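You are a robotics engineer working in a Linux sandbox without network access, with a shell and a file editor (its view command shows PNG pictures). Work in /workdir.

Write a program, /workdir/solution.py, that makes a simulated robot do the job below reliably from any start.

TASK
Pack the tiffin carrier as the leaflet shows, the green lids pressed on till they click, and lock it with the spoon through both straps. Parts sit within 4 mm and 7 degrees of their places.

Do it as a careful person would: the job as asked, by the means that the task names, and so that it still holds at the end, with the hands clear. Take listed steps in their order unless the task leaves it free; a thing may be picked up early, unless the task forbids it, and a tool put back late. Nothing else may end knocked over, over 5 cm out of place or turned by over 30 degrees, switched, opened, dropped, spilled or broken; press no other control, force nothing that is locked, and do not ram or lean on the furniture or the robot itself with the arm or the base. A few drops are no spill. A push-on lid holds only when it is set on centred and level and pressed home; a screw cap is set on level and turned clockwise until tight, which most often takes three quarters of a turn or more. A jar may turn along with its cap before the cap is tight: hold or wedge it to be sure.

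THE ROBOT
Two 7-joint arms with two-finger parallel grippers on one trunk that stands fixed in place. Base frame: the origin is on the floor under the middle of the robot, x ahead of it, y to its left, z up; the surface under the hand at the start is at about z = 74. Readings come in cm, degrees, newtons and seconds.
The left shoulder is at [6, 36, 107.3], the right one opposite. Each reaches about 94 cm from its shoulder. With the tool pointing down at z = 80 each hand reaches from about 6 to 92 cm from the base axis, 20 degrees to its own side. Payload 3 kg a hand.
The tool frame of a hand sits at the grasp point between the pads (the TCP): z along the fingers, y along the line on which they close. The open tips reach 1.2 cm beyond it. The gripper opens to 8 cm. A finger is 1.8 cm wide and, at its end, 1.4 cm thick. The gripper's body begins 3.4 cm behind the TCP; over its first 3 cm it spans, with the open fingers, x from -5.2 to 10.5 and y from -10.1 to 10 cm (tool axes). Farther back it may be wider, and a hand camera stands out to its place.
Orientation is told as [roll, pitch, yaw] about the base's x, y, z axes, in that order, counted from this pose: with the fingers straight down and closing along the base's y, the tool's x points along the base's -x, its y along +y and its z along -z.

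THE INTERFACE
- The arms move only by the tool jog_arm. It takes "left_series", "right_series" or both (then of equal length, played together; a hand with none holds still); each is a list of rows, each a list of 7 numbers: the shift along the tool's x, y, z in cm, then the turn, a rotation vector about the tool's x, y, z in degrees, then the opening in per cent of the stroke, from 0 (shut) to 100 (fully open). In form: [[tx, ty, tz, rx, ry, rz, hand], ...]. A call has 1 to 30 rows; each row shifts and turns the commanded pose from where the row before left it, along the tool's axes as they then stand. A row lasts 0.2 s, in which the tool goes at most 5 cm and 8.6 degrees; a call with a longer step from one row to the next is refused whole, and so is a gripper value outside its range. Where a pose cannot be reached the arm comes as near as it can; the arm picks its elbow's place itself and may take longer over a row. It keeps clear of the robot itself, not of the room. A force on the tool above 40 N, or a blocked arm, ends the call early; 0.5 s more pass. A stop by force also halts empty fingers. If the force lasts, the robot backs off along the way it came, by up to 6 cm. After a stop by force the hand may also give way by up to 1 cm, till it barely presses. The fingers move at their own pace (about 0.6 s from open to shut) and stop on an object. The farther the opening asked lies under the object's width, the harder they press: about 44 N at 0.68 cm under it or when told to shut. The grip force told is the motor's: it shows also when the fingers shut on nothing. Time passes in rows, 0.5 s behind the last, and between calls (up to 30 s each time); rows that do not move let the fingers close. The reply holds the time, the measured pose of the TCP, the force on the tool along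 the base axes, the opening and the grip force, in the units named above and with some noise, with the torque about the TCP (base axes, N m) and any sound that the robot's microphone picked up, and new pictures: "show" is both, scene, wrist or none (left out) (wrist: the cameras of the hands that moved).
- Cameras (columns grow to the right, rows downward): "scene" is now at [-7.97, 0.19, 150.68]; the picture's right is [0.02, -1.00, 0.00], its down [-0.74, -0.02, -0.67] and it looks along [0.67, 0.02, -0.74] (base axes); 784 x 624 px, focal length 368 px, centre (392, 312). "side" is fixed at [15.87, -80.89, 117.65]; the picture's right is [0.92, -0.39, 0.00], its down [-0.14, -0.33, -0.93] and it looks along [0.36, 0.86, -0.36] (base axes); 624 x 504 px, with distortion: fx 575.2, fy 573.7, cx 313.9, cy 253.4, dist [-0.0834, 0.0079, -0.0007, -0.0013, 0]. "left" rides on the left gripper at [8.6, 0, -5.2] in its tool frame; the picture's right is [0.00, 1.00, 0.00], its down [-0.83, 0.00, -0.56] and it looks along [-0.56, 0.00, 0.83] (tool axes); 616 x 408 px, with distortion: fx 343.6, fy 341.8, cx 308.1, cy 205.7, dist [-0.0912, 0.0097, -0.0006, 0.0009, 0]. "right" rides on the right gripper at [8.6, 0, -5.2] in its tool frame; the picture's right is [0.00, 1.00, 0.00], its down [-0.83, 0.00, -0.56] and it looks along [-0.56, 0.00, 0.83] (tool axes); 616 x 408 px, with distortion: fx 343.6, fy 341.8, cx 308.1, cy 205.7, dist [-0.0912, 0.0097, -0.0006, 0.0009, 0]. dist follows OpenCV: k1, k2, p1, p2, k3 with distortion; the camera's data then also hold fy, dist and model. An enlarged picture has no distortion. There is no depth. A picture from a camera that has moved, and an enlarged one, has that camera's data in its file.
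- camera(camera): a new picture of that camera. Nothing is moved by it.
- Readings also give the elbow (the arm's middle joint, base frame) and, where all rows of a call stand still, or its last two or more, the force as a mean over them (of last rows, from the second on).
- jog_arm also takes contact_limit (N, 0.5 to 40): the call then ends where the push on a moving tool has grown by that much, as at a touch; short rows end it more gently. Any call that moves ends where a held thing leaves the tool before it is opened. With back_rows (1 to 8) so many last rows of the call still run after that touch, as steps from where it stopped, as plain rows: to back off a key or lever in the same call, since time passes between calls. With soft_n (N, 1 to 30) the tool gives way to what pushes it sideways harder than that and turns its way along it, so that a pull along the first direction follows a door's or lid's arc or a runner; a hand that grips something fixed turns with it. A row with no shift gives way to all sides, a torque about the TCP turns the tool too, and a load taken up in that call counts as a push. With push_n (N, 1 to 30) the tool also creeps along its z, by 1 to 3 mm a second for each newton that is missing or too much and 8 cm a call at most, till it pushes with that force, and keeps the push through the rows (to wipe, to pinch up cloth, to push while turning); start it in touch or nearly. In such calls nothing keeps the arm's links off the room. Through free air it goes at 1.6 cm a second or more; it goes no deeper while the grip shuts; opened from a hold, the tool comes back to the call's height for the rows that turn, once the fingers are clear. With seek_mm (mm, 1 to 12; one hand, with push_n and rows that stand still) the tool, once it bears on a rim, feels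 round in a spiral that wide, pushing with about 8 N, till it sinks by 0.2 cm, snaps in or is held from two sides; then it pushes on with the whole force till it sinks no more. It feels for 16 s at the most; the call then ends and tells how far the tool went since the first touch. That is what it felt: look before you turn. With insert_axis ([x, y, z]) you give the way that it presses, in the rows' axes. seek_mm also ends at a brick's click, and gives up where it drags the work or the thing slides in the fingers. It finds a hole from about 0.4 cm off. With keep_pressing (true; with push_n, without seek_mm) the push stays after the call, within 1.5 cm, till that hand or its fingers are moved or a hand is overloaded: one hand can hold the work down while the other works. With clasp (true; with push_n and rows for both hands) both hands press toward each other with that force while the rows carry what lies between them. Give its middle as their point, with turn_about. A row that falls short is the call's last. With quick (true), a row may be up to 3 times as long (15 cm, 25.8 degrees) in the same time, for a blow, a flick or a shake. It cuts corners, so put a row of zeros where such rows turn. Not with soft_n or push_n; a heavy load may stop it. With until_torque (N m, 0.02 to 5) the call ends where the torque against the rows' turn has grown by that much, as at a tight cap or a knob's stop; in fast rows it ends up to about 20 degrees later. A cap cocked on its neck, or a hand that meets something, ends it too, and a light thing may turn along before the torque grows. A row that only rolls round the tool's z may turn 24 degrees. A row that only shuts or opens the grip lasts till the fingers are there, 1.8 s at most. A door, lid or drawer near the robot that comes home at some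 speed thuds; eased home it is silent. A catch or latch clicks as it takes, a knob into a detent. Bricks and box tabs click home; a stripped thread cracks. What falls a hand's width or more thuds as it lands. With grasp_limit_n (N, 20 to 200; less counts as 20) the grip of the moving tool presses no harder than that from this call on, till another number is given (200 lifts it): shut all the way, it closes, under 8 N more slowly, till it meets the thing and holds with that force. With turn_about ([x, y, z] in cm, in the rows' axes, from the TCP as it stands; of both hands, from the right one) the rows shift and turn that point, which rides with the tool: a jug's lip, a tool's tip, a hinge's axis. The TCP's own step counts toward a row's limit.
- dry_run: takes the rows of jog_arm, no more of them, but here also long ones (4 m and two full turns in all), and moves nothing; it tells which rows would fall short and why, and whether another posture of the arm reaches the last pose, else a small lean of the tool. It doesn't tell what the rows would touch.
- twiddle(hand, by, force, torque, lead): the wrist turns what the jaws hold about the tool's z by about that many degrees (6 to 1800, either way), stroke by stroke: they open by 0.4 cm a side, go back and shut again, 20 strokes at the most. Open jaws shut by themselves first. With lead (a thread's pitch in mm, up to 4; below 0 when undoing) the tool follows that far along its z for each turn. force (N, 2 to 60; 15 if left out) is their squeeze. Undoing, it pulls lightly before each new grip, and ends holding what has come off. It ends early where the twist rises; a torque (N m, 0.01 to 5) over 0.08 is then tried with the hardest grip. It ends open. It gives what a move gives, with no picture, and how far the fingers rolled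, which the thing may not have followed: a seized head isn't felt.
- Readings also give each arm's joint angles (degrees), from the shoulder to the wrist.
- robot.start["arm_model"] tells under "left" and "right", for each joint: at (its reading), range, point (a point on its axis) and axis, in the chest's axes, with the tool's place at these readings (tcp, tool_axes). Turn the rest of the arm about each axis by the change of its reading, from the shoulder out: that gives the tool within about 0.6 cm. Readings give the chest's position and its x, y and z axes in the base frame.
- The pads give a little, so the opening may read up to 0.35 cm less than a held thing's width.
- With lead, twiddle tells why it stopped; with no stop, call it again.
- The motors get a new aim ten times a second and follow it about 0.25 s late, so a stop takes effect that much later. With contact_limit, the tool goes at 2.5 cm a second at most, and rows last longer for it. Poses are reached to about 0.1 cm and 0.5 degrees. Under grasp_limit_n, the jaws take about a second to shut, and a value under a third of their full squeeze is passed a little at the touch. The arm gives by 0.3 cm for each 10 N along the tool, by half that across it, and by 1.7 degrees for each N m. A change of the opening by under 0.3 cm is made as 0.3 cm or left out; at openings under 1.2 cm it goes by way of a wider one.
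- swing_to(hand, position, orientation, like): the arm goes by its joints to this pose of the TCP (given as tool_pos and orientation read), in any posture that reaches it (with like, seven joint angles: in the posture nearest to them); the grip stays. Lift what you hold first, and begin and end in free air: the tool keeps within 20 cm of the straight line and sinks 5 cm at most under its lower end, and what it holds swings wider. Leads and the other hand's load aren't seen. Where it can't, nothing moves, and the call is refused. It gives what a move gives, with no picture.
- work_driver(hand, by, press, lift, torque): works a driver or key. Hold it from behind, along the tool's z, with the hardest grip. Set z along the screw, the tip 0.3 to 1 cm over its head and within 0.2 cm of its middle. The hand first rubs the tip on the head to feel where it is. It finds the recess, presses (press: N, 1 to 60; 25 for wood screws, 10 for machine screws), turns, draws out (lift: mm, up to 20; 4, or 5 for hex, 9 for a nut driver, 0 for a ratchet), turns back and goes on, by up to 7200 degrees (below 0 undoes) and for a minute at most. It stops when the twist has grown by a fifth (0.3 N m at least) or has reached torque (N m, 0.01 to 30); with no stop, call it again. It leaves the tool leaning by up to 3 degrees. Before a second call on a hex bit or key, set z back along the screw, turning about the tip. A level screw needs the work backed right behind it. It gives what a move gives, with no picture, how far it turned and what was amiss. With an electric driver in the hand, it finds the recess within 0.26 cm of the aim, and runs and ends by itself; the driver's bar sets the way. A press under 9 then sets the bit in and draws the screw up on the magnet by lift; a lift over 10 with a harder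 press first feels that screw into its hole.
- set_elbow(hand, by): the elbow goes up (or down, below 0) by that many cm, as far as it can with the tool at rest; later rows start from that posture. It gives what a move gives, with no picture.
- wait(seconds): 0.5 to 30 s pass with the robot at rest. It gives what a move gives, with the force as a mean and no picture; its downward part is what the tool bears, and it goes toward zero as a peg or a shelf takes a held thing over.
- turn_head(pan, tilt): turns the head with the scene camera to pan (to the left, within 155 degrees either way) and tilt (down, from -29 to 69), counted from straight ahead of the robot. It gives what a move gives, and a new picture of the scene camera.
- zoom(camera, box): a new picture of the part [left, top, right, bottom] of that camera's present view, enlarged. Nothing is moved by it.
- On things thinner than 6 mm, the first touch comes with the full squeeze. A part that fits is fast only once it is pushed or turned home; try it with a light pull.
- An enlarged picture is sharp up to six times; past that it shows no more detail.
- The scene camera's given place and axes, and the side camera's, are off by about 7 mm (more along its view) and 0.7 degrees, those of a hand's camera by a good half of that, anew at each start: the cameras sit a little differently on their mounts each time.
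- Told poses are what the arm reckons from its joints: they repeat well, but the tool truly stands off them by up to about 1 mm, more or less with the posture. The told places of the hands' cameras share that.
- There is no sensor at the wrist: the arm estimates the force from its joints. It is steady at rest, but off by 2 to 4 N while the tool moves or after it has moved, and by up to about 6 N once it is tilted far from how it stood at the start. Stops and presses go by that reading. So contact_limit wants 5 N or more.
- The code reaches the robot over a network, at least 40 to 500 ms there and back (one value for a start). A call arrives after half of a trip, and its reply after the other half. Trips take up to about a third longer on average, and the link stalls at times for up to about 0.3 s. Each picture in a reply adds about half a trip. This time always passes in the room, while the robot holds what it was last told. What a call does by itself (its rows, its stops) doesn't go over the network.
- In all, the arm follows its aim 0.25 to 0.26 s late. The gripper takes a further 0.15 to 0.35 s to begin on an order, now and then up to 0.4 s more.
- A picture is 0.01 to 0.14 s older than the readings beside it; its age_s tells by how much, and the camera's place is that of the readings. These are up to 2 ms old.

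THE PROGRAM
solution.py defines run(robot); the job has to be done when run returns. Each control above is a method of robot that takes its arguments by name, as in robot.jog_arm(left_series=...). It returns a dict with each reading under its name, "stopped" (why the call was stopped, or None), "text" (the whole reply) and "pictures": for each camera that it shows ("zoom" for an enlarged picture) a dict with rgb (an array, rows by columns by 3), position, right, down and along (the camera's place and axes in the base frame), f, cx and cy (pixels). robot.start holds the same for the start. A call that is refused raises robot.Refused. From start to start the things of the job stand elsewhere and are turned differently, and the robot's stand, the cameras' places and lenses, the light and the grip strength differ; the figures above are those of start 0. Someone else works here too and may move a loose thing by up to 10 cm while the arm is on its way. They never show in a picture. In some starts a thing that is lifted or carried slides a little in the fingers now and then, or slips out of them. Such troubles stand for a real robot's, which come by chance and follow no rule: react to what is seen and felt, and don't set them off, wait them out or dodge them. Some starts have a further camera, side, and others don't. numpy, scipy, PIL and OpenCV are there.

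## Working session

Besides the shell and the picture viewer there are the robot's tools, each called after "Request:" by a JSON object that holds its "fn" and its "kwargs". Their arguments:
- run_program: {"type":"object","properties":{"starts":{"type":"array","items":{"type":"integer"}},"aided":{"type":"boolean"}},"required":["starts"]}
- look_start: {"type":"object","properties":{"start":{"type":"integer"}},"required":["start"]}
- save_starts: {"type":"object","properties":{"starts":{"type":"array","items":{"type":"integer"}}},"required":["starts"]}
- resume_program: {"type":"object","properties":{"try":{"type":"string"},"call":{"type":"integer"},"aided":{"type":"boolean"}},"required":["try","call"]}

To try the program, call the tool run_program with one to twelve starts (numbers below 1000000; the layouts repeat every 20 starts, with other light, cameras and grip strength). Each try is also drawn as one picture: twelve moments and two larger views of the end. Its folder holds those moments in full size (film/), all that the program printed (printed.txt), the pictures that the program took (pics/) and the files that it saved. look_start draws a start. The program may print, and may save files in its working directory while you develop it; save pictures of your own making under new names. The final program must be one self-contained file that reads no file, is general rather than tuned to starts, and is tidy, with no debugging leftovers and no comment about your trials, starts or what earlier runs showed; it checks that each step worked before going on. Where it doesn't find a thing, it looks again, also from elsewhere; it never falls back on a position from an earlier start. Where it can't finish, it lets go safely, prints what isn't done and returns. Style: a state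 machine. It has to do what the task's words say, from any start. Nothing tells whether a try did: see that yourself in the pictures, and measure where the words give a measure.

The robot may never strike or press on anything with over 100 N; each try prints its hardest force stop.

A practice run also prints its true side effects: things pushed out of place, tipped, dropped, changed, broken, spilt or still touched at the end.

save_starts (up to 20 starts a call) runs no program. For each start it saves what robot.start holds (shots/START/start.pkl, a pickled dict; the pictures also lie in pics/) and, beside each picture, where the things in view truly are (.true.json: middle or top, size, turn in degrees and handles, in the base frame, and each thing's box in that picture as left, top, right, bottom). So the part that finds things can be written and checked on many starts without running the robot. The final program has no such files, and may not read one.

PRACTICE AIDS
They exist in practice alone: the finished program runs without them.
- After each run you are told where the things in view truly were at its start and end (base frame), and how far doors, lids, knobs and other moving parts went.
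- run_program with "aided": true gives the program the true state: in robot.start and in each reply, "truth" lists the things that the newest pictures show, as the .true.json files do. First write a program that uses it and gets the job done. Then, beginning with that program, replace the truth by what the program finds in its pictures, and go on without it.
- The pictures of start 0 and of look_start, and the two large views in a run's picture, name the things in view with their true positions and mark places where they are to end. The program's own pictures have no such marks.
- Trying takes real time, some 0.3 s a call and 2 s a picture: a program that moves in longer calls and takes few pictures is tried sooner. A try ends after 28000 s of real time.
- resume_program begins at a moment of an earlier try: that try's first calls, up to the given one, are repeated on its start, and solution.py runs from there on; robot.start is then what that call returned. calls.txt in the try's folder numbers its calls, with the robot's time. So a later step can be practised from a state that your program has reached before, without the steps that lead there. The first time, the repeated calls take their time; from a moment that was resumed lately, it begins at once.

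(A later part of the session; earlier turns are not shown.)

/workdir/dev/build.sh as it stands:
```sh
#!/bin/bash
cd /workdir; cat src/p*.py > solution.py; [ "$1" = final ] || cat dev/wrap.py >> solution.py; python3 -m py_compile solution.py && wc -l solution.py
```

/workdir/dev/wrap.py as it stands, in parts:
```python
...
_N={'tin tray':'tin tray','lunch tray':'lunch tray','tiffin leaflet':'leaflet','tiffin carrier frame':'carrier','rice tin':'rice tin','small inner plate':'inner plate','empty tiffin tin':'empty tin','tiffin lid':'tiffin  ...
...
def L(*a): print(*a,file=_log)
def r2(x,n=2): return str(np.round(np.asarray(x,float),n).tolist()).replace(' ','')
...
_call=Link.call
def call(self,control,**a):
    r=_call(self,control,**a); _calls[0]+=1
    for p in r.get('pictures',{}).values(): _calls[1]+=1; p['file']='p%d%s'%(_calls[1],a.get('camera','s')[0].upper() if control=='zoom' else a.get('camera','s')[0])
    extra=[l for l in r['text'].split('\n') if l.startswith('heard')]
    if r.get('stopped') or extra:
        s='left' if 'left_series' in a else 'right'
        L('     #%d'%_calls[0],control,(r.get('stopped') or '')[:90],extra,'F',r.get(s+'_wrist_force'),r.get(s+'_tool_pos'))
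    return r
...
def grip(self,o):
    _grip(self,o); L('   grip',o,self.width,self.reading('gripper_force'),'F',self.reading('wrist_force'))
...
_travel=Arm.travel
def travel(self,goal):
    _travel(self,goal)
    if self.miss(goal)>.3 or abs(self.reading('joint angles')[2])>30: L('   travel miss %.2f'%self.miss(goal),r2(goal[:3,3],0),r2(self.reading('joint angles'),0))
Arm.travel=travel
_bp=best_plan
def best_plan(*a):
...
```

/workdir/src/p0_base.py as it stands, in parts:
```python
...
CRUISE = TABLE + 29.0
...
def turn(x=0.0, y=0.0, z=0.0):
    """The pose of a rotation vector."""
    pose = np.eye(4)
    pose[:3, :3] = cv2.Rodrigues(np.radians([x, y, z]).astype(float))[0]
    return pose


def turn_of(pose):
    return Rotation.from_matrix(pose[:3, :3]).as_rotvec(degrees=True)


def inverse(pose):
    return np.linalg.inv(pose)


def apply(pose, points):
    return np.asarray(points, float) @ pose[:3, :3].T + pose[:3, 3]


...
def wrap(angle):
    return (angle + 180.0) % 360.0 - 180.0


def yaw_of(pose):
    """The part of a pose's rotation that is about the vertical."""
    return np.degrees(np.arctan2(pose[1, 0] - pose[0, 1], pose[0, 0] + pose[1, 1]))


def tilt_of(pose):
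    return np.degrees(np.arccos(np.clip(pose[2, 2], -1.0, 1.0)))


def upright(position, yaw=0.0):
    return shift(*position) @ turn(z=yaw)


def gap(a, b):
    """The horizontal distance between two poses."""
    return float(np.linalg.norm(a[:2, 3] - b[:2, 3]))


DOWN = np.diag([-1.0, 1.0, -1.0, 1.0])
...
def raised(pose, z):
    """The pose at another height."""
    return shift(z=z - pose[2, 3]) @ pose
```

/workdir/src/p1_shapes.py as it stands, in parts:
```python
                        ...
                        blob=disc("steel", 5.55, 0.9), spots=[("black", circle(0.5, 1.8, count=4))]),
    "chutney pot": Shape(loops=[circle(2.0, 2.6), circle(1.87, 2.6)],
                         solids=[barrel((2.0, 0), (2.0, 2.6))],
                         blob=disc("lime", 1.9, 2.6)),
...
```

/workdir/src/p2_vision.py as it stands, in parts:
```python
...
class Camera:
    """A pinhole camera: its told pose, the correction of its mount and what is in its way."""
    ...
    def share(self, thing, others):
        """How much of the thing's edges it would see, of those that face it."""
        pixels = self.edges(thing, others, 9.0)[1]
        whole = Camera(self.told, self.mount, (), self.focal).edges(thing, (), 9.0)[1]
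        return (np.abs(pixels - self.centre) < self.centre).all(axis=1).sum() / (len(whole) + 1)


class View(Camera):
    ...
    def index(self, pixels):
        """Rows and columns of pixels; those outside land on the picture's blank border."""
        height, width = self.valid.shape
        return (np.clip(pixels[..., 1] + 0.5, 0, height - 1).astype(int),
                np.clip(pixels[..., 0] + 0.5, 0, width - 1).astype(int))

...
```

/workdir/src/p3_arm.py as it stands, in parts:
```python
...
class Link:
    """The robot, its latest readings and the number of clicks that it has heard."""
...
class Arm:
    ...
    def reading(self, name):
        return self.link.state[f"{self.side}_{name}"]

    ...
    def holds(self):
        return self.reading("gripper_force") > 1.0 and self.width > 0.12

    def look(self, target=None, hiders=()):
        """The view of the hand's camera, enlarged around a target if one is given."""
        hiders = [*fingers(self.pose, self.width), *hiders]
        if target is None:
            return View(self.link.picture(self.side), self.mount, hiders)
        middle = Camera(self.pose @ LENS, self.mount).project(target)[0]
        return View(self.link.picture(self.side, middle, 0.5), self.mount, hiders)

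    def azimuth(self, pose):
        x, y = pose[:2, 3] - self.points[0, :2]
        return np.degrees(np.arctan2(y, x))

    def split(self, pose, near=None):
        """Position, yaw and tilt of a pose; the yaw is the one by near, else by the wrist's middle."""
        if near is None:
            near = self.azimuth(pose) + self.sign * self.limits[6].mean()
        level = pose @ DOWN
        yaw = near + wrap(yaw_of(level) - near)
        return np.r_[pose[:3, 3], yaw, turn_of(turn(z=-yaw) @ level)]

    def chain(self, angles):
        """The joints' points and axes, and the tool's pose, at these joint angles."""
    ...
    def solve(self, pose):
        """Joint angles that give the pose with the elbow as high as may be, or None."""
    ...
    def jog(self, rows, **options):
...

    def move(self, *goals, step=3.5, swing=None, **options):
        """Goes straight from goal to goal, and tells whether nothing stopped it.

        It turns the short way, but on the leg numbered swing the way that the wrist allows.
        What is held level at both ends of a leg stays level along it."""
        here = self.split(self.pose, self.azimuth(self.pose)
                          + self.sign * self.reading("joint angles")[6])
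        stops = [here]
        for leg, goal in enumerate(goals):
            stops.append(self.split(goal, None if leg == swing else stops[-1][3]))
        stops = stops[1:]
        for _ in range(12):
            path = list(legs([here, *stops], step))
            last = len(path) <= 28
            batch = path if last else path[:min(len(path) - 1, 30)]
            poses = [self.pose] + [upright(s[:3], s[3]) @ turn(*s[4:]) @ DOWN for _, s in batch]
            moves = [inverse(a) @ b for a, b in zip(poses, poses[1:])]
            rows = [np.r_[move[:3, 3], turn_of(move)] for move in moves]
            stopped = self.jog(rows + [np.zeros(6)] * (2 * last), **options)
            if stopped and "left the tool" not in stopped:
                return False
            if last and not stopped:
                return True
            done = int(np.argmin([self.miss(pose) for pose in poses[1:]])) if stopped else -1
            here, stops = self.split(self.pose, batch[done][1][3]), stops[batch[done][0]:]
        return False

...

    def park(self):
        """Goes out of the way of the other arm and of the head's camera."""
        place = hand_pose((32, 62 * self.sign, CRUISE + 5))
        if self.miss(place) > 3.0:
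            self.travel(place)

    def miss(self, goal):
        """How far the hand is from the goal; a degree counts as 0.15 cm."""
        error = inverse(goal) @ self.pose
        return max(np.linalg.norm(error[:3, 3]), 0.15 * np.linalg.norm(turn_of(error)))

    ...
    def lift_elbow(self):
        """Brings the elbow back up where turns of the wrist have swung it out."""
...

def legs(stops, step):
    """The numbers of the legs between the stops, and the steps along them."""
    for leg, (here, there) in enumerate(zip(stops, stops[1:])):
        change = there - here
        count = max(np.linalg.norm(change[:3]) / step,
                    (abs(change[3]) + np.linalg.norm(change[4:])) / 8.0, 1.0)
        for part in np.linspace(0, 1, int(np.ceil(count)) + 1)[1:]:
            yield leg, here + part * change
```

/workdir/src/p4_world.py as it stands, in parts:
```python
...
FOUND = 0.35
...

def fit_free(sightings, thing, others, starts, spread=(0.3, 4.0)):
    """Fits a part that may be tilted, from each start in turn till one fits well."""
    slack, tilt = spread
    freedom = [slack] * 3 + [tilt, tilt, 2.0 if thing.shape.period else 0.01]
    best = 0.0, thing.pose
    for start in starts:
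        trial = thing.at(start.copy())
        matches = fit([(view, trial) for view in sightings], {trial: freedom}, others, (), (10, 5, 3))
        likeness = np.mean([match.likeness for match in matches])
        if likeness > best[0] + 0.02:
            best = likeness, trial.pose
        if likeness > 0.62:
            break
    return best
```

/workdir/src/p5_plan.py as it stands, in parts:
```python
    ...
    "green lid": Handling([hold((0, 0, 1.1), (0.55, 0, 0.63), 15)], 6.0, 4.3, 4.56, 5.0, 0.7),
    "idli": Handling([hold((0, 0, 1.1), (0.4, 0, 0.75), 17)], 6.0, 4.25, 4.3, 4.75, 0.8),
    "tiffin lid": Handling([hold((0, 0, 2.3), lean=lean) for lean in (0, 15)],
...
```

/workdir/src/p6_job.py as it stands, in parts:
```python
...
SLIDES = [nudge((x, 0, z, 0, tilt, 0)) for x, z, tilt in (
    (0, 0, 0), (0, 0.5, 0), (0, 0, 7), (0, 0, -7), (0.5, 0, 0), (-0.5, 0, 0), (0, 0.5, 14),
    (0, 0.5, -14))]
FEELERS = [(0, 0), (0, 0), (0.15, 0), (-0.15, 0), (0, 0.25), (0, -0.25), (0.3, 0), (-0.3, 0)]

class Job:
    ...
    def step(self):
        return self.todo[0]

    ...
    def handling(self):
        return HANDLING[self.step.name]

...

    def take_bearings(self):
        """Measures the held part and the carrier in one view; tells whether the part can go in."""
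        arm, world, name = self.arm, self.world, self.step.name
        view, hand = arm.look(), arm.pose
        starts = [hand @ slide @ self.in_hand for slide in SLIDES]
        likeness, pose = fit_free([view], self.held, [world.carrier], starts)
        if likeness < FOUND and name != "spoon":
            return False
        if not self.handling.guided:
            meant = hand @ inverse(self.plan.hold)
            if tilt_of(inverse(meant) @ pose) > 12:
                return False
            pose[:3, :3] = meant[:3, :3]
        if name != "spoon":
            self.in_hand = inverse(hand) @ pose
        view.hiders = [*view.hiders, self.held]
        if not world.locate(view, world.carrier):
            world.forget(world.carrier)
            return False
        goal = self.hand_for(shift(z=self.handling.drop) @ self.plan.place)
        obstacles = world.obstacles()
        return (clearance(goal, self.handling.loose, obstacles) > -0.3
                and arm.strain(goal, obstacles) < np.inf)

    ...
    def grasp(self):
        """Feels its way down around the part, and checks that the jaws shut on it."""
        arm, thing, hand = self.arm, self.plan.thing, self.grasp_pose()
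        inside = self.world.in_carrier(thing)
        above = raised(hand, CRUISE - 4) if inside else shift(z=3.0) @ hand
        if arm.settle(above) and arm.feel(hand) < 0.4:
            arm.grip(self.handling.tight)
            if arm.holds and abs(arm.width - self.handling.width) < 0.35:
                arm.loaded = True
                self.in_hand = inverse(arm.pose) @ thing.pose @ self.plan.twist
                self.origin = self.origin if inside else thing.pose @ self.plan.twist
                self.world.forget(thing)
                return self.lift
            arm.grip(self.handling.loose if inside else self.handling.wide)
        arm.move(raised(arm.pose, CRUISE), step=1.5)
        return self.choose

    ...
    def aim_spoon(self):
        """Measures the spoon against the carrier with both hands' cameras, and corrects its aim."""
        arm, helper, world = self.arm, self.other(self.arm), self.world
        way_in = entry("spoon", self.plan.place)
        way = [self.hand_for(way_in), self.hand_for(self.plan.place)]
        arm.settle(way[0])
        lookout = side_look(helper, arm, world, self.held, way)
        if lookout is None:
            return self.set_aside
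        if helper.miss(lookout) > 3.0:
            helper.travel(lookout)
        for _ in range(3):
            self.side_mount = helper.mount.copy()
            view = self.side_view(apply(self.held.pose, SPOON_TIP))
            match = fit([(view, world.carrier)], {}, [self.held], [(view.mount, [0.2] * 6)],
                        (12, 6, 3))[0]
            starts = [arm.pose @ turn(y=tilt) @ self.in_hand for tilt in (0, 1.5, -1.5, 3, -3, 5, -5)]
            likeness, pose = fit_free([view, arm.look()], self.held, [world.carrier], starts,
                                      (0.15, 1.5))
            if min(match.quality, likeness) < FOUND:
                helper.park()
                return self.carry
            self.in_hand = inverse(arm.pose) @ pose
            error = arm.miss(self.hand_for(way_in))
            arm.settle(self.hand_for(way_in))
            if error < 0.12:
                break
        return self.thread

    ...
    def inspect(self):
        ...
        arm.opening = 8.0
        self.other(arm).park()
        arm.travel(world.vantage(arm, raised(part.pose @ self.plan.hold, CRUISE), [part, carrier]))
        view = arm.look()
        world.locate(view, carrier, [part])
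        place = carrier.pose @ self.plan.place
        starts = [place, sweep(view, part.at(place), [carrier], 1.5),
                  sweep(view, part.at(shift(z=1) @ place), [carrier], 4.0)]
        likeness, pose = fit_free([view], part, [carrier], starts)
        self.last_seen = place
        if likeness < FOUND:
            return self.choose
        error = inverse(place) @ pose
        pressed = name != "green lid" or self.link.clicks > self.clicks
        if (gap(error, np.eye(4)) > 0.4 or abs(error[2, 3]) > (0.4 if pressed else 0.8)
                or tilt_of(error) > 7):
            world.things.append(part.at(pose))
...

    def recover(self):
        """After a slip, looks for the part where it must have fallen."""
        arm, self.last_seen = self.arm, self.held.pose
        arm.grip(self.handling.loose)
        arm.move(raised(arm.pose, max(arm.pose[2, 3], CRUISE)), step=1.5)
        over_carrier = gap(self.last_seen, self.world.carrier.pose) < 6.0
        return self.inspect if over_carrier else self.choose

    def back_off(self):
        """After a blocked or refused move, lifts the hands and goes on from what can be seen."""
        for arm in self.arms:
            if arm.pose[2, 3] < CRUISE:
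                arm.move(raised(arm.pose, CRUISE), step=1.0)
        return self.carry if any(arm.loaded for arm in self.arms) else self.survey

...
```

```bash
cd /workdir && sed -i 's/Shape(loops=\[circle(2.0, 2.6), circle(1.87, 2.6)\],/Shape(loops=[circle(1.95, 2.6), circle(1.79, 2.6)],/; s/solids=\[barrel((2.0, 0), (2.0, 2.6))\]/solids=[barrel((1.96, 0), (1.96, 2.6))]/' src/p1_shapes.py && grep -n "1.79" -A1 src/p1_shapes.py; grep -n "idli\|right grip" runs/009_start0/printed.txt runs/010_start0/printed.txt | cut -c1-200 | head -30
cat > solution.py <<'EOF'
import numpy as np
def run(robot):
    print(list(robot.start.keys()))
    def g(o,n=3,show=None):
        r=robot.jog_arm(right_series=[[0,0,0,0,0,0,o/8*100]]*n,**({'show':show} if show else {}))
        print(o,r['right_width'],r['right_gripper_force'],r['right_wrist_force'],r['stopped'],round(r['time'],1)); return r
    robot.camera(camera='right')
    for o in (4.6,4.55,4.5,4.47,4.44,4.41,4.38,4.35):
        g(5.0); r=g(o)
        r=robot.wait(seconds=1.0); print('   ',r['right_width'],r['right_gripper_force'])
        if r['right_gripper_force']>3: break
    robot.camera(camera='right')
    r=robot.jog_arm(right_series=[[0,0,-.5,0,0,0,o/8*100]]*8); print(r['text'])
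    robot.camera(camera='right')
EOF
```

```text
220:    "chutney pot": Shape(loops=[circle(1.95, 2.6), circle(1.79, 2.6)],
221-                         solids=[barrel((1.96, 0), (1.96, 2.6))],
runs/009_start0/printed.txt:2:right grip 53.75 4.28 0.0 [0.0, -1.7, 1.0] None
runs/009_start0/printed.txt:4:right grip 62.5 5.0 0.0 [0.3, -1.7, 1.7] None
runs/009_start0/printed.txt:20:right grip 57.49999999999999 4.66 0.2 [0.8, 0.1, 1.9] None
runs/009_start0/printed.txt:21:right grip 62.5 5.07 0.1 [0.8, 0.1, 1.9] None
runs/009_start0/printed.txt:22:right grip 56.25 4.45 1.3 [0.8, 0.1, 1.9] None
runs/009_start0/printed.txt:23:right grip 62.5 4.96 0.0 [0.8, 0.2, 2.0] None
runs/009_start0/printed.txt:24:right grip 55.00000000000001 4.42 2.1 [0.9, 0.1, 2.0] stopped in row 4 (right hand): the held thing left the tool; the commanded pose is now the measured one
runs/009_start0/printed.txt:25:  REL small white idli [-26.13  17.25] z [22.4 24.6] tilt 0 yaw -90.0 frame [61.7, 0.1, 83.3] 105.0 0
runs/009_start0/printed.txt:26:{'name': 'small white idli', 'centre': [51.8, -29.6, 97.5], 'size': [4.5, 4.4, 2.2], 'yaw': -90.0, 'tilt': 0, 'foot_top_z': [96.4, 98.6]} 1.6
runs/009_start0/printed.txt:27:  REL small white idli [-2.38  0.02] z [11.  13.3] tilt 0 yaw 15.0 frame [61.7, 0.1, 83.3] 105.0 0
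runs/009_start0/printed.txt:28:right grip 59.375 4.73 0.1 [-0.1, -0.9, 2.2] None
runs/009_start0/printed.txt:29:  REL small white idli [-2.35  0.11] z [10.2 12.4] tilt 0 yaw 15.0 frame [61.7, 0.1, 83.3] 105.0 0
runs/009_start0/printed.txt:30:  REL small white idli [-2.35  0.11] z [10.2 12.4] tilt 0 yaw 15.0 frame [61.7, 0.1, 83.3] 105.0 0
runs/009_start0/printed.txt:32:right grip 54.37499999999999 4.22 4.0 [-0.8, -0.5, 3.8] None
runs/009_start0/printed.txt:33:  REL small white idli [-33.34  19.29] z [0.4 2.6] tilt 0 yaw -89.0 frame [61.7, 0.1, 83.3] 105.0 0
runs/009_start0/printed.txt:34:{'name': 'small white idli', 'centre': [51.7, -37.1, 75.5], 'size': [4.5, 4.4, 2.2], 'yaw': -89.0, 'tilt': 0, 'foot_top_z': [74.4, 76.6]} 0.1
runs/009_start0/printed.txt:35:  REL small white idli [-2.35  0.11] z [10.2 12.4] tilt 0 yaw 15.0 frame [61.7, 0.1, 83.3] 105.0 0
runs/009_start0/printed.txt:36:right grip 59.375 4.73 0.0 [-0.1, 0.7, 3.2] None
runs/009_start0/printed.txt:37:  REL small white idli [-2.35  0.11] z [10.2 12.4] tilt 0 yaw 15.0 frame [61.7, 0.1, 83.3] 105.0 0
runs/009_start0/printed.txt:38:  REL small white idli [-2.35  0.11] z [10.2 12.4] tilt 0 yaw 15.0 frame [61.7, 0.1, 83.3] 105.0 0
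runs/009_start0/printed.txt:44:right grip 0 1.46 44.2 [-0.5, -0.1, 2.1] None
runs/009_start0/printed.txt:48:right grip 37.5 2.96 0.0 [-1.3, -0.6, 2.9] None
runs/010_start0/printed.txt:1:right grip 0 2.82 43.8 [0.4, 1.4, 0.9] None
runs/010_start0/printed.txt:16:right grip 52.5 4.22 0.0 [0.4, -0.4, 0.3] None
```

Request:
{"fn": "resume_program", "kwargs": {"try": "016_start0", "call": 401, "aided": true}}

```text
start 0: the program ran to its end; ended at 988 s after 28 calls; force stops 0; side effects: tf idli0 is still touched; picture: runs/017_start0/film.png
truly, at the start (base frame, cm): tiffin carrier frame middle [61.7, 0.0, 83.3], turned 105.0 degrees; rice tin middle [46.0, 21.1, 77.0], turned -93.0 degrees; small inner plate middle [64.0, -34.5, 75.2], turned -90.0 degrees; empty tiffin tin middle [46.8, 37.5, 77.0], turned -93.0 degrees; empty tiffin tin middle [63.9, 20.8, 77.0], turned -77.0 degrees; tiffin lid middle [62.9, 39.1, 75.6], turned -175.0 degrees; tiffin handle middle [65.8, -18.9, 77.3], turned -90.0 degrees; long locking spoon middle [43.3, -25.8, 75.7], turned -90.0 degrees; chutney pot middle [50.3, -14.7, 75.7], turned -90.0 degrees; small white idli middle [51.8, -29.7, 75.5], turned -90.0 degrees; chutney pot middle [50.3, -22.2, 75.7], turned -90.0 degrees; small white idli middle [51.8, -37.2, 75.5], turned -90.0 degrees; green pot lid middle [58.1, -14.7, 74.9], turned -90.0 degrees; green pot lid middle [73.5, -23.9, 74.5], turned -95.0 degrees; lunch tray middle [54.8, -25.7, 74.9], turned -90.0 degrees; tin tray middle [54.2, 28.9, 74.7], turned -93.0 degrees
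truly, at the end (base frame, cm): tiffin carrier frame middle [61.9, -0.1, 83.3], turned 107.0 degrees; rice tin middle [61.9, 0.0, 77.0], turned -73.0 degrees; small inner plate middle [61.9, 0.1, 78.0], turned -135.0 degrees; empty tiffin tin middle [61.9, 0.0, 86.2], turned -74.0 degrees; empty tiffin tin middle [61.8, 0.0, 81.6], turned -73.0 degrees; tiffin lid middle [62.9, 39.1, 75.6], turned -175.0 degrees; tiffin handle middle [65.9, -19.0, 77.3], turned -90.0 degrees; long locking spoon middle [43.4, -25.9, 75.7], turned -90.0 degrees; chutney pot middle [62.5, -2.5, 80.9], turned -98.0 degrees; small white idli middle [52.5, -28.7, 79.3], turned -90.0 degrees; chutney pot middle [61.0, 2.5, 80.9], turned -103.0 degrees; small white idli middle [51.8, -37.2, 75.5], turned -90.0 degrees; green pot lid middle [61.0, 2.6, 82.3], turned -122.0 degrees; green pot lid middle [62.5, -2.5, 82.3], turned 26.0 degrees; lunch tray middle [54.9, -25.7, 74.9], turned -90.0 degrees; yellow t-shirt middle [60.4, 76.7, 76.8], its own corners (two of the hem, then the upper outer ends) [[58.1, 71.6, 74.1], [52.6, 81.8, 74.2], [52.2, 81.1, 74.2], [65.1, 74.3, 74.1]], the middle of its top edge [66.2, 81.5, 74.5], 19% lying open
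['stopped', 'text', 'time', 'left_tool_pos', 'left_orientation', 'left_wrist_force', 'left_mean force', 'left_ft_torque', 'left_width', 'left_gripper_force', 'left_joint angles', 'left_elbow', 'right_tool_pos', 'right_orientation', 'right_wrist_force', 'right_mean force', 'right_ft_torque', 'right_width', 'right_gripper_force', 'right_joint angles', 'right_elbow', "right joints allow a turn about the tool's z of", 'chest position', 'chest axes', 'head pan, tilt', 'truth', 'pictures', 'arm_model']
5.0 4.96 0.1 [0.1, -0.5, 1.3] None 936.3
4.6 4.56 0.1 [0.1, -0.5, 1.4] None 937.8
    4.56 0.0
5.0 4.96 0.0 [0.2, -0.5, 1.3] None 941.5
4.55 4.56 0.2 [0.1, -0.5, 1.4] None 943.3
    4.56 0.1
5.0 4.96 0.1 [0.9, -0.4, 1.7] None 947.1
4.5 4.45 0.2 [0.9, -0.4, 1.6] None 949.2
    4.45 0.1
5.0 4.96 0.0 [0.9, -0.4, 1.7] None 952.9
4.47 4.45 0.2 [1.0, -0.4, 1.6] None 954.9
    4.45 0.0
5.0 4.96 0.1 [1.0, -0.4, 1.6] None 958.6
4.44 4.45 0.2 [0.9, -0.4, 1.6] None 960.4
    4.45 0.1
5.0 4.96 0.1 [0.9, -0.4, 1.7] None 964.1
4.41 4.39 1.1 [0.9, -0.5, 1.6] None 966.0
    4.39 1.1
5.0 5.0 0.1 [0.9, -0.4, 1.7] None 969.7
4.38 4.42 1.0 [0.9, -0.5, 1.6] None 976.0
    4.42 0.3
5.0 5.0 0.0 [1.0, -0.4, 1.7] None 979.9
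4.35 4.35 1.9 [1.0, -0.5, 1.6] stopped in row 3 (right hand): the held thing left the tool; the commanded pose is now the measured one 981.6
    4.35 2.2
time: 986.7
left_tool_pos: [31.87, 61.94, 107.79]
left_orientation: [-0.1, 0.0, -0.1]
left_wrist_force: [0.8, 1.1, -0.9]
left_ft_torque: [-0.23, 0.27, -0.2]
left_width: 7.99
left_gripper_force: 0.1
left_joint angles: [-10.4, -38.4, -31.2, 148.6, -20.3, 66.9, -27.6]
left_elbow: [-8.61, 37.71, 136.5]
right_tool_pos: [52.72, -28.34, 79.98]
right_orientation: [0.0, 17.1, 60.1]
right_wrist_force: [-3.0, -1.0, 0.7]
right_ft_torque: [0.24, -0.41, 0.11]
right_width: 4.35
right_gripper_force: 1.9
right_joint angles: [8.3, 22.4, 3.4, 132.8, -22.7, 38.7, -29.0]
right_elbow: [25.39, -32.71, 133.4]
right joints allow a turn about the tool's z of: [200.0, -200.0]
chest position: [0.01, -0.01, 107.3]
chest axes: [[1.0, 0.0, 0.0], [0.0, 1.0, 0.0], [0.0, 0.0, 1.0]]
head pan, tilt: [1.3, 48.0]
```

```bash
cd /workdir && cat > solution.py <<'EOF'
import numpy as np
def run(robot):
    def g(o,n=3):
        r=robot.jog_arm(right_series=[[0,0,0,0,0,0,o/8*100]]*n)
        return r
    for o,frm,n in ((4.4,6,4),(4.4,4.9,4),(4.36,4.9,5),(4.36,6,3),(4.32,4.9,4),(4.28,4.9,4),(4.24,4.9,3)):
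        out=[]
        for k in range(n):
            g(frm); r=g(o); w=robot.wait(seconds=0.7)
            out.append('%s/%s%s>%s/%s'%(r['right_width'],r['right_gripper_force'],'!' if r['stopped'] else '',w['right_width'],w['right_gripper_force']))
            if w['right_gripper_force']>8: break
        print(o,frm,*out)
        if w['right_gripper_force']>8: break
    g(6); robot.jog_arm(right_series=[[0,0,-1,0,0,0,75]]*5); robot.camera(camera='right')
EOF
```

```text
(no output)
```

Request:
{"fn": "resume_program", "kwargs": {"try": "016_start0", "call": 401, "aided": true}}

```text
start 0: the program ran to its end; ended at 1098 s after 84 calls; force stops 0; side effects: none; picture: runs/018_start0/film.png
truly, at the start (base frame, cm): tiffin carrier frame middle [61.7, 0.0, 83.3], turned 105.0 degrees; rice tin middle [46.0, 21.1, 77.0], turned -93.0 degrees; small inner plate middle [64.0, -34.5, 75.2], turned -90.0 degrees; empty tiffin tin middle [46.8, 37.5, 77.0], turned -93.0 degrees; empty tiffin tin middle [63.9, 20.8, 77.0], turned -77.0 degrees; tiffin lid middle [62.9, 39.1, 75.6], turned -175.0 degrees; tiffin handle middle [65.8, -18.9, 77.3], turned -90.0 degrees; long locking spoon middle [43.3, -25.8, 75.7], turned -90.0 degrees; chutney pot middle [50.3, -14.7, 75.7], turned -90.0 degrees; small white idli middle [51.8, -29.7, 75.5], turned -90.0 degrees; chutney pot middle [50.3, -22.2, 75.7], turned -90.0 degrees; small white idli middle [51.8, -37.2, 75.5], turned -90.0 degrees; green pot lid middle [58.1, -14.7, 74.9], turned -90.0 degrees; green pot lid middle [73.5, -23.9, 74.5], turned -95.0 degrees; lunch tray middle [54.8, -25.7, 74.9], turned -90.0 degrees; tin tray middle [54.2, 28.9, 74.7], turned -93.0 degrees
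truly, at the end (base frame, cm): tiffin carrier frame middle [61.9, -0.1, 83.3], turned 107.0 degrees; rice tin middle [61.9, 0.0, 77.0], turned -73.0 degrees; empty tiffin tin middle [61.9, 0.0, 86.2], turned -74.0 degrees; empty tiffin tin middle [61.8, 0.0, 81.6], turned -73.0 degrees; tiffin lid middle [62.9, 39.1, 75.6], turned -175.0 degrees; tiffin handle middle [65.9, -19.0, 77.3], turned -90.0 degrees; long locking spoon middle [43.4, -25.9, 75.7], turned -90.0 degrees; small white idli middle [51.9, -29.7, 75.5], turned -91.0 degrees; small white idli middle [51.8, -37.2, 75.5], turned -90.0 degrees; lunch tray middle [54.9, -25.7, 74.9], turned -90.0 degrees; yellow t-shirt middle [60.4, 76.7, 76.8], its own corners (two of the hem, then the upper outer ends) [[58.1, 71.6, 74.1], [52.6, 81.8, 74.2], [52.2, 81.1, 74.2], [65.1, 74.3, 74.1]], the middle of its top edge [66.2, 81.5, 74.5], 19% lying open
4.4 6 4.39/1.3>4.39/1.1 4.42/1.2>4.42/0.7 4.42/0.4>4.42/0.4 4.45/0.2>4.45/0.2
4.4 4.9 4.45/0.4>4.45/0.4 4.45/0.2>4.45/0.0 4.45/0.1>4.45/0.0 4.45/0.0>4.45/0.0
4.36 4.9 4.39/1.3>4.39/1.3 4.25/5.6>4.25/5.4 4.39/1.3>4.39/1.1 4.32/0.0>4.32/0.1 4.32/0.1>4.32/0.0
4.36 6 4.32/0.1>4.32/0.0 4.32/0.0>4.32/0.0 4.32/0.0>4.32/0.1
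4.32 4.9 4.32/0.0>4.32/0.0 4.32/0.1>4.32/0.0 4.32/0.1>4.32/0.0 4.32/0.0>4.32/0.1
4.28 4.9 4.25/0.5>4.25/1.1 4.28/0.4>4.28/1.0 4.28/0.6>4.28/0.6 4.28/0.5>4.28/0.5
4.24 4.9 4.11/5.1>4.11/5.2 4.22/0.7>4.22/1.5 4.25/1.0>4.25/0.6
```

```bash
cd /workdir && python3 - <<'EOF'
def sub(f,a,b,n=1):
    s=open(f).read(); assert s.count(a)>=1,(f,a); open(f,'w').write(s.replace(a,b) if n==0 else s.replace(a,b,n))
def between(f,a,b,new):
    s=open(f).read(); i=s.index(a); j=s.index(b,i) if b else len(s); open(f,'w').write(s[:i]+new+s[j:])
f='src/p3_arm.py'
between(f,'    def move(self, *goals','    def park(self)','''    def move(self, goal, step=3.5, unwind=False, **options):
        """Goes straight to the goal, and tells whether nothing stopped it.

        It turns the short way, or with unwind the way that the wrist allows. What is held level
        at both ends stays level."""
        wrist = self.sign * self.reading("joint angles")[6]
        here = self.split(self.pose, self.azimuth(self.pose) + wrist)
        there = self.split(goal, None if unwind else here[3])
        for _ in range(12):
            change = there - here
            count = 1 + int(max(np.linalg.norm(change[:3]) / step,
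                                (abs(change[3]) + np.linalg.norm(change[4:])) / 8.0))
            last = count <= 28
            batch = np.linspace(here, there, count + 1)[1:None if last else min(count, 31)]
            poses = [upright(stop[:3], stop[3]) @ turn(*stop[4:]) @ DOWN for stop in batch]
            moves = [inverse(a) @ b for a, b in zip([self.pose, *poses], poses)]
            rows = [np.r_[move[:3, 3], turn_of(move)] for move in moves]
            stopped = self.jog(rows + [np.zeros(6)] * (2 * last), **options)
            if stopped and "left the tool" not in stopped:
                return False
            if last and not stopped:
                return True
            done = np.argmin([self.miss(pose) for pose in poses]) if stopped else -1
            here = self.split(self.pose, batch[done][3])
        return False

    def swing(self, goal):
        """Goes to the goal by its joints, in its plain posture, if that way stays high enough."""
        now, angles = np.array(self.reading("joint angles")), self.solve(goal)
        if angles is None or min(self.chain(between)[2][2, 3]
                                 for between in np.linspace(now, angles, 12)) < CRUISE - 2.5:
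            return False
        orientation = Rotation.from_matrix((goal @ DOWN)[:3, :3]).as_euler("xyz", True)
        try:
            reply = self.link.call("swing_to", hand=self.side, position=goal[:3, 3].tolist(),
                                   orientation=orientation.tolist(), like=angles.tolist())
        except self.link.robot.Refused:
            return False
        if reply["stopped"]:
            raise Blocked
        return True

    def travel(self, goal):
        """Goes to the goal over the top of everything."""
        up, over = (raised(pose, max(pose[2, 3], CRUISE)) for pose in (self.pose, goal))
        if (self.miss(up) > 1.0 or abs(self.width - self.opening) > 0.5 and not self.loaded):
            if not self.move(up):
                raise Blocked
        if self.loaded or not self.swing(over):
            if not self.move(over, unwind=True):
                raise Blocked
            self.lift_elbow()
        if goal[2, 3] < CRUISE and not self.move(goal, step=2.5):
            raise Blocked

''')
between(f,'\n\ndef legs(',None,'')
sub(f,'''        return self.reading("gripper_force") > 1.0 and self.width > 0.12''','''        return self.reading("gripper_force") > 0.4 and self.width > 0.12''')
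sub(f,'''    def move(self, goal,''','''    def take(self, opening):
        """Shuts to the opening, and further bit by bit till the jaws press a little."""
        self.grip(opening)
        for less in (0.05, 0.1, 0.16, 0.24, 0.35):
            if self.reading("gripper_force") > 1.2:
                break
            self.grip(opening + 0.5)
            self.grip(opening - less)

    def move(self, goal,''')
sub('src/p5_plan.py','6.0, 4.25, 4.3, 4.75, 0.8)','6.0, 4.35, 4.25, 4.85, 0.8)')
f='src/p6_job.py'
sub(f,'''            arm.grip(self.handling.tight)
''','''            arm.take(self.handling.tight)
''')
sub(f,'''                self.in_hand = inverse(arm.pose) @ thing.pose @ self.plan.twist
''','''                self.in_hand = inverse(arm.pose) @ thing.pose @ self.plan.twist
                self.in_hand[1, 3] = inverse(self.plan.hold)[1, 3]
''')
between(f,'    def take_bearings(self):','        view.hiders = [*view.hiders, self.held]','''    def measure_held(self, view):
        """Corrects the held part's pose in the hand, and tells whether it still sits well there."""
        hand, held, carrier = self.arm.pose, self.held, self.world.carrier
        if view.share(held, [carrier]) < 0.6 * Camera(view.told, view.mount).share(held, ()):
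            return True
        freedom = ANY_WAY if self.handling.guided else UP_OR_DOWN
        starts = [hand @ slide @ self.in_hand for slide in SLIDES]
        likeness, pose = fit_free([view], held, [carrier], starts, freedom)
        if likeness < FOUND:
            return False
        if self.handling.guided:
            self.in_hand = inverse(hand) @ pose
            return True
        error = inverse(held.pose) @ pose
        return tilt_of(error) < 10 and np.linalg.norm(error[:3, 3]) < 0.5

    def take_bearings(self):
        """Measures the held part and the carrier in one view; tells whether the part can go in."""
        arm, world, view = self.arm, self.world, self.arm.look()
        if self.step.name != "spoon" and not self.measure_held(view):
            return False
''')
sub(f,'''FEELERS =''','''ANY_WAY = (0.3, 0.3, 0.3, 4.0, 4.0, 2.0)
UP_OR_DOWN = (0.003, 0.1, 0.5, 0.3, 4.0, 0.01)
FEELERS =''')
sub(f,'''[world.carrier], starts,
                                      (0.15, 1.5))''','''[world.carrier], starts,
                                      np.multiply(ANY_WAY, 0.5))''')
sub(f,'''fit_free([view], part, [carrier], starts)''','''fit_free([view], part, [carrier], starts, ANY_WAY)''')
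between(f,'    def recover(self):','    def back_off(self):','''    def recover(self):
        """When the grip has gone slack, looks whether the part is gone, and where it must be."""
        arm, held = self.arm, self.held
        self.last_seen = held.pose
        if arm.width > 0.12 and abs(arm.width - self.handling.width) < 0.35 and fit_free(
                [arm.look()], held, [self.world.carrier], [held.pose], UP_OR_DOWN)[0] > FOUND:
            return self.set_aside
        arm.grip(self.handling.loose)
        arm.move(raised(arm.pose, max(arm.pose[2, 3], CRUISE)), step=1.5)
        over_carrier = gap(self.last_seen, self.world.carrier.pose) < 6.0
        return self.inspect if over_carrier else self.choose

''')
f='src/p4_world.py'
between(f,'def fit_free(','    best = 0.0, thing.pose','''def fit_free(sightings, thing, others, starts, freedom):
    """Fits a part that may be tilted, from each start in turn till one fits well."""
    freedom = np.multiply(freedom, [1] * 5 + [1 if thing.shape.period else 0.01])
''')
sub('dev/wrap.py','''    return r
Link.call=call''','''    j=_J.get('job')
    if j and j.plan and j.todo and j.arm.loaded and r.get('truth'):
        h=j.arm.pose; c=apply(j.held.pose,j.held.shape.middle)
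        ts=[t for t in r['truth'] if _N.get(t['name'])==j.step.name]
        if ts:
            t=min(ts,key=lambda t:np.linalg.norm(np.array(t['centre'])-c)); now=np.r_[apply(inverse(h),t['centre']),t['tilt'],wrap(2*(t['yaw']-yaw_of(h@DOWN)))/2]
            ref=_J.get('inhand')
            if ref is not None and (np.abs(now-ref)>(.25,.25,.25,2.5,3)).any(): L('     #%d SLIDE'%_calls[0],j.step.name,_J['state'],r2(now-ref,1),'w',j.arm.width,'z %.0f'%h[2,3]); ref=None
            if ref is None: _J['inhand']=now
    else: _J['inhand']=None
    return r
Link.call=call''')
sub('dev/wrap.py','''def call(self,control,**a):
    r=_call(self,control,**a); _calls[0]+=1''','''def call(self,control,**a):
    try: r=_call(self,control,**a)
    except Exception as e: L('     REFUSED',control,str(e)[:200]); raise
    _calls[0]+=1''')
sub('dev/wrap.py','''    _travel(self,goal)
    if self.miss(goal)>.3 or abs(self.reading('joint angles')[2])>30: L(''','''    _travel(self,goal)
    if self.miss(goal)>.4 or abs(self.reading('joint angles')[2])>55: L(''')
sub('dev/wrap.py','''_bp=best_plan''','''_swing=Arm.swing
def swing(self,goal):
    t=self.link.state['time']; ok=_swing(self,goal); a=self.solve(goal)
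    if not ok or np.abs(a-self.reading('joint angles')).max()>12: L('   swing',ok,r2(goal[:3,3],0),a is not None and r2(a,0),r2(self.reading('joint angles'),0),'dt %.0f'%(self.link.state['time']-t))
    return ok
Arm.swing=swing
_bp=best_plan''')
EOF
dev/build.sh; grep -n "\.move(" src/*.py | cut -c1-150
```

```text
1892 solution.py
src/p3_arm.py:219:            if not self.move(up):
src/p3_arm.py:222:            if not self.move(over, unwind=True):
src/p3_arm.py:225:        if goal[2, 3] < CRUISE and not self.move(goal, step=2.5):
src/p3_arm.py:242:            if self.miss(goal) < 0.045 or not self.move(goal, step=1.5):
src/p3_arm.py:251:            free = missing < 1.5 or self.move(shift(*-way) @ goal, step=0.5, contact_limit=limit)
src/p3_arm.py:252:            free = free and self.move(goal, step=0.2, contact_limit=limit)
src/p6_job.py:238:        arm.move(raised(arm.pose, CRUISE), step=1.5)
src/p6_job.py:248:        arm.move(out @ inverse(self.in_hand), step=0.8)
src/p6_job.py:271:        arm.move(raised(arm.pose, CRUISE), step=2.0)
src/p6_job.py:365:        self.arm.move(shift(*carrier[:3, :3] @ axis * (way @ axis)) @ self.arm.pose, step=0.6)
src/p6_job.py:372:        arm.move(shift(z=3.0) @ arm.pose, step=0.5)
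src/p6_job.py:373:        arm.move(raised(arm.pose, CRUISE), step=2.0)
src/p6_job.py:421:                arm.move(shift(z=-0.04 * limit) @ hand, step=0.15, contact_limit=limit)
src/p6_job.py:422:        arm.move(shift(z=2.0) @ hand, step=0.5)
src/p6_job.py:423:        arm.move(raised(hand, CRUISE), step=2.0)
src/p6_job.py:436:        arm.move(raised(arm.pose, max(arm.pose[2, 3], CRUISE)), step=1.5)
src/p6_job.py:444:                arm.move(raised(arm.pose, CRUISE), step=1.0)
```

Request:
{"fn": "run_program", "kwargs": {"starts": [0,1,2,3], "aided": true}}

```text
start 0: the program ran to its end; ended at 1355 s after 618 calls; force stops 0; side effects: none; picture: runs/019_start0/film.png
truly, at the start (base frame, cm): tiffin carrier frame middle [61.7, 0.0, 83.3], turned 105.0 degrees; rice tin middle [46.0, 21.1, 77.0], turned -93.0 degrees; small inner plate middle [64.0, -34.5, 75.2], turned -90.0 degrees; empty tiffin tin middle [46.8, 37.5, 77.0], turned -93.0 degrees; empty tiffin tin middle [63.9, 20.8, 77.0], turned -77.0 degrees; tiffin lid middle [62.9, 39.1, 75.6], turned -175.0 degrees; tiffin handle middle [65.8, -18.9, 77.3], turned -90.0 degrees; long locking spoon middle [43.3, -25.8, 75.7], turned -90.0 degrees; chutney pot middle [50.3, -14.7, 75.7], turned -90.0 degrees; small white idli middle [51.8, -29.7, 75.5], turned -90.0 degrees; chutney pot middle [50.3, -22.2, 75.7], turned -90.0 degrees; small white idli middle [51.8, -37.2, 75.5], turned -90.0 degrees; green pot lid middle [58.1, -14.7, 74.9], turned -90.0 degrees; green pot lid middle [73.5, -23.9, 74.5], turned -95.0 degrees; lunch tray middle [54.8, -25.7, 74.9], turned -90.0 degrees; tin tray middle [54.2, 28.9, 74.7], turned -93.0 degrees
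truly, at the end (base frame, cm): tiffin carrier frame middle [61.8, 0.0, 83.3], turned 105.0 degrees; rice tin middle [61.8, 0.0, 77.0], turned -74.0 degrees; small inner plate middle [61.7, 0.1, 78.0], turned -44.0 degrees; empty tiffin tin middle [61.9, 0.1, 86.2], turned -75.0 degrees; empty tiffin tin middle [61.8, 0.0, 81.6], turned -74.0 degrees; tiffin lid middle [62.0, 0.2, 89.4], turned -145.0 degrees; tiffin handle middle [61.9, 0.1, 93.7], turned -75.0 degrees; long locking spoon middle [62.4, -1.9, 91.1], turned -75.0 degrees; chutney pot middle [62.5, -2.5, 80.9], turned 75.0 degrees; small white idli middle [61.4, 2.4, 85.3], turned 135.0 degrees; chutney pot middle [61.0, 2.5, 80.9], turned -100.0 degrees; small white idli middle [62.5, -2.4, 85.3], turned -76.0 degrees; green pot lid middle [62.5, -2.5, 82.2], turned 58.0 degrees; green pot lid middle [61.0, 2.5, 82.2], turned -154.0 degrees; yellow t-shirt middle [60.4, 76.7, 76.8], its own corners (two of the hem, then the upper outer ends) [[58.1, 71.6, 74.1], [52.6, 81.8, 74.2], [52.2, 81.1, 74.2], [65.1, 74.3, 74.1]], the middle of its top edge [66.2, 81.5, 74.5], 19% lying open
set_aside chutney pot #167; set_aside chutney pot #187; unjam chutney pot #220; search chutney pot #237; set_aside idli #440; recover idli #468; The carrier is packed and locked.
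t=1355 cpu=91 calls=618

start 1: the program ran to its end; ended at 517 s after 290 calls; force stops 0; side effects: none; picture: runs/019_start1/film.png
truly, at the start (base frame, cm): tiffin carrier frame middle [55.1, -2.6, 83.3], turned -175.0 degrees; rice tin middle [43.0, 14.4, 77.0], turned -89.0 degrees; small inner plate middle [59.0, -39.5, 75.2], turned -90.0 degrees; empty tiffin tin middle [42.7, 30.8, 77.0], turned -89.0 degrees; empty tiffin tin middle [58.6, 14.7, 77.0], turned -89.0 degrees; tiffin lid middle [58.3, 31.1, 75.6], turned -89.0 degrees; tiffin handle middle [60.8, -23.9, 77.3], turned -90.0 degrees; long locking spoon middle [38.3, -30.8, 75.7], turned -90.0 degrees; chutney pot middle [45.3, -19.7, 75.7], turned -90.0 degrees; small white idli middle [46.8, -34.7, 75.5], turned -90.0 degrees; chutney pot middle [71.6, -34.5, 75.3], turned 140.0 degrees; small white idli middle [46.8, -42.2, 75.5], turned -90.0 degrees; green pot lid middle [53.1, -19.7, 74.9], turned -90.0 degrees; green pot lid middle [53.4, -30.2, 74.9], turned -113.0 degrees; tin tray middle [50.7, 22.8, 74.7], turned -89.0 degrees; lunch tray middle [49.8, -30.7, 74.9], turned -90.0 degrees
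truly, at the end (base frame, cm): tiffin carrier frame middle [55.2, -2.6, 83.3], turned -176.0 degrees; rice tin middle [55.3, -2.5, 77.0], turned -176.0 degrees; small inner plate middle [55.3, -2.5, 78.0], turned -147.0 degrees; empty tiffin tin middle [42.7, 30.8, 77.0], turned -89.0 degrees; empty tiffin tin middle [55.4, -2.5, 81.6], turned -176.0 degrees; tiffin lid middle [58.3, 31.1, 75.6], turned -89.0 degrees; tiffin handle middle [60.8, -23.9, 77.3], turned -90.0 degrees; long locking spoon middle [38.3, -30.8, 75.7], turned -90.0 degrees; chutney pot middle [45.3, -19.7, 75.7], turned -90.0 degrees; small white idli middle [46.8, -34.7, 75.5], turned -90.0 degrees; chutney pot middle [67.7, -25.7, 76.0], turned 174.0 degrees; small white idli middle [46.8, -42.2, 75.5], turned -90.0 degrees; green pot lid middle [53.1, -19.7, 74.9], turned -90.0 degrees; green pot lid middle [53.4, -30.2, 74.9], turned -113.0 degrees; yellow t-shirt middle [55.4, 71.7, 76.8], its own corners (two of the hem, then the upper outer ends) [[53.1, 66.6, 74.1], [47.6, 76.8, 74.2], [47.2, 76.1, 74.2], [60.1, 69.3, 74.1]], the middle of its top edge [61.2, 76.5, 74.5], 19% lying open
unjam chutney pot #181; unjam chutney pot #198; set_aside chutney pot #230; recover chutney pot #232; search chutney pot #235; give_up chutney pot #288; Not done: chutney pot, chutney pot, green lid, green lid, empty tin, idli, idli, tiffin lid, handle, spoon
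t=517 cpu=45 calls=290

start 2: the program ran to its end; ended at 1335 s after 598 calls; force stops 0; side effects: none; picture: runs/019_start2/film.png
truly, at the start (base frame, cm): tiffin carrier frame middle [54.8, -4.2, 83.3], turned 79.0 degrees; rice tin middle [45.5, 16.1, 77.0], turned -95.0 degrees; small inner plate middle [63.0, -39.3, 75.2], turned -89.0 degrees; empty tiffin tin middle [46.9, 32.4, 77.0], turned -95.0 degrees; empty tiffin tin middle [61.0, 14.7, 77.0], turned -95.0 degrees; tiffin lid middle [60.5, 32.8, 75.6], turned 98.0 degrees; tiffin handle middle [64.5, -23.7, 77.3], turned -89.0 degrees; long locking spoon middle [42.2, -31.0, 75.7], turned -89.0 degrees; chutney pot middle [49.0, -19.7, 75.7], turned -89.0 degrees; small white idli middle [50.7, -34.7, 75.5], turned -89.0 degrees; chutney pot middle [54.8, -27.1, 75.7], turned 32.0 degrees; small white idli middle [50.9, -42.2, 75.5], turned -89.0 degrees; green pot lid middle [56.8, -19.6, 74.9], turned -89.0 degrees; green pot lid middle [74.8, -31.0, 74.5], turned 60.0 degrees; tin tray middle [53.9, 23.6, 74.7], turned -95.0 degrees; lunch tray middle [53.7, -30.7, 74.9], turned -89.0 degrees
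truly, at the end (base frame, cm): tiffin carrier frame middle [54.8, -4.2, 83.3], turned 74.0 degrees; rice tin middle [54.9, -4.3, 77.0], turned -106.0 degrees; small inner plate middle [54.8, -4.2, 78.0], turned -71.0 degrees; empty tiffin tin middle [54.8, -4.2, 86.2], turned 74.0 degrees; empty tiffin tin middle [54.8, -4.2, 81.6], turned -106.0 degrees; tiffin lid middle [54.9, -4.2, 89.4], turned 83.0 degrees; tiffin handle middle [54.9, -4.2, 93.7], turned -105.0 degrees; long locking spoon middle [54.2, -6.4, 91.1], turned -105.0 degrees; chutney pot middle [55.4, -1.8, 80.9], turned -75.0 degrees; small white idli middle [55.5, -1.8, 85.3], turned 45.0 degrees; chutney pot middle [54.1, -6.8, 80.9], turned -70.0 degrees; small white idli middle [54.1, -6.6, 85.3], turned -105.0 degrees; green pot lid middle [54.1, -6.8, 82.2], turned 36.0 degrees; green pot lid middle [55.4, -1.8, 82.2], turned 132.0 degrees; yellow t-shirt middle [60.4, 71.7, 76.8], its own corners (two of the hem, then the upper outer ends) [[58.1, 66.6, 74.1], [52.6, 76.8, 74.2], [52.2, 76.1, 74.2], [65.1, 69.3, 74.1]], the middle of its top edge [66.2, 76.5, 74.5], 19% lying open
set_aside green lid #311; The carrier is packed and locked.
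t=1334 cpu=90 calls=598

start 3: the program ran to its end; ended at 733 s after 341 calls; force stops 0; side effects: none; picture: runs/019_start3/film.png
truly, at the start (base frame, cm): tiffin carrier frame middle [50.1, -17.9, 83.3], turned 94.0 degrees; rice tin middle [36.5, 2.4, 77.0], turned -93.0 degrees; small inner plate middle [54.0, -54.5, 75.2], turned -90.0 degrees; empty tiffin tin middle [37.3, 18.8, 77.0], turned -93.0 degrees; empty tiffin tin middle [52.1, 1.6, 77.0], turned -93.0 degrees; tiffin lid middle [52.8, 18.0, 75.6], turned -93.0 degrees; tiffin handle middle [57.3, -39.7, 77.3], turned -103.0 degrees; long locking spoon middle [33.3, -45.8, 75.7], turned -90.0 degrees; chutney pot middle [40.3, -34.7, 75.7], turned -90.0 degrees; small white idli middle [44.0, -50.6, 75.5], turned -179.0 degrees; chutney pot middle [40.3, -42.2, 75.7], turned -90.0 degrees; small white idli middle [41.8, -57.2, 75.5], turned -90.0 degrees; green pot lid middle [48.1, -34.7, 74.9], turned -90.0 degrees; green pot lid middle [48.7, -43.2, 74.9], turned -70.0 degrees; lunch tray middle [44.8, -45.7, 74.9], turned -90.0 degrees; tiffin leaflet middle [74.4, -21.1, 87.3], turned -86.0 degrees
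truly, at the end (base frame, cm): tiffin carrier frame middle [50.1, -17.9, 83.3], turned 93.0 degrees; rice tin middle [50.1, -18.0, 77.0], turned -88.0 degrees; small inner plate middle [50.1, -18.0, 78.0], turned -57.0 degrees; empty tiffin tin middle [37.3, 18.8, 77.0], turned -93.0 degrees; empty tiffin tin middle [50.1, -17.9, 81.6], turned -88.0 degrees; tiffin lid middle [52.8, 18.0, 75.6], turned -93.0 degrees; tiffin handle middle [57.3, -39.7, 77.3], turned -103.0 degrees; long locking spoon middle [33.3, -45.8, 75.7], turned -90.0 degrees; chutney pot middle [41.3, -34.5, 75.7], turned -87.0 degrees; small white idli middle [44.0, -50.6, 75.5], turned -179.0 degrees; chutney pot middle [40.3, -42.2, 75.7], turned -90.0 degrees; small white idli middle [41.8, -57.2, 75.5], turned -90.0 degrees; green pot lid middle [48.1, -34.7, 74.9], turned -90.0 degrees; green pot lid middle [48.7, -43.2, 74.9], turned -70.0 degrees; yellow t-shirt middle [50.4, 56.7, 76.8], its own corners (two of the hem, then the upper outer ends) [[48.1, 51.6, 74.1], [42.6, 61.8, 74.2], [42.2, 61.1, 74.2], [55.1, 54.3, 74.1]], the middle of its top edge [56.2, 61.5, 74.5], 19% lying open; lunch tray middle [44.8, -45.7, 74.9], turned -90.0 degrees
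set_aside chutney pot #162; set_aside chutney pot #183; give_up chutney pot #340; Not done: chutney pot, chutney pot, green lid, green lid, empty tin, idli, idli, tiffin lid, handle, spoon
t=732 cpu=62 calls=341
```

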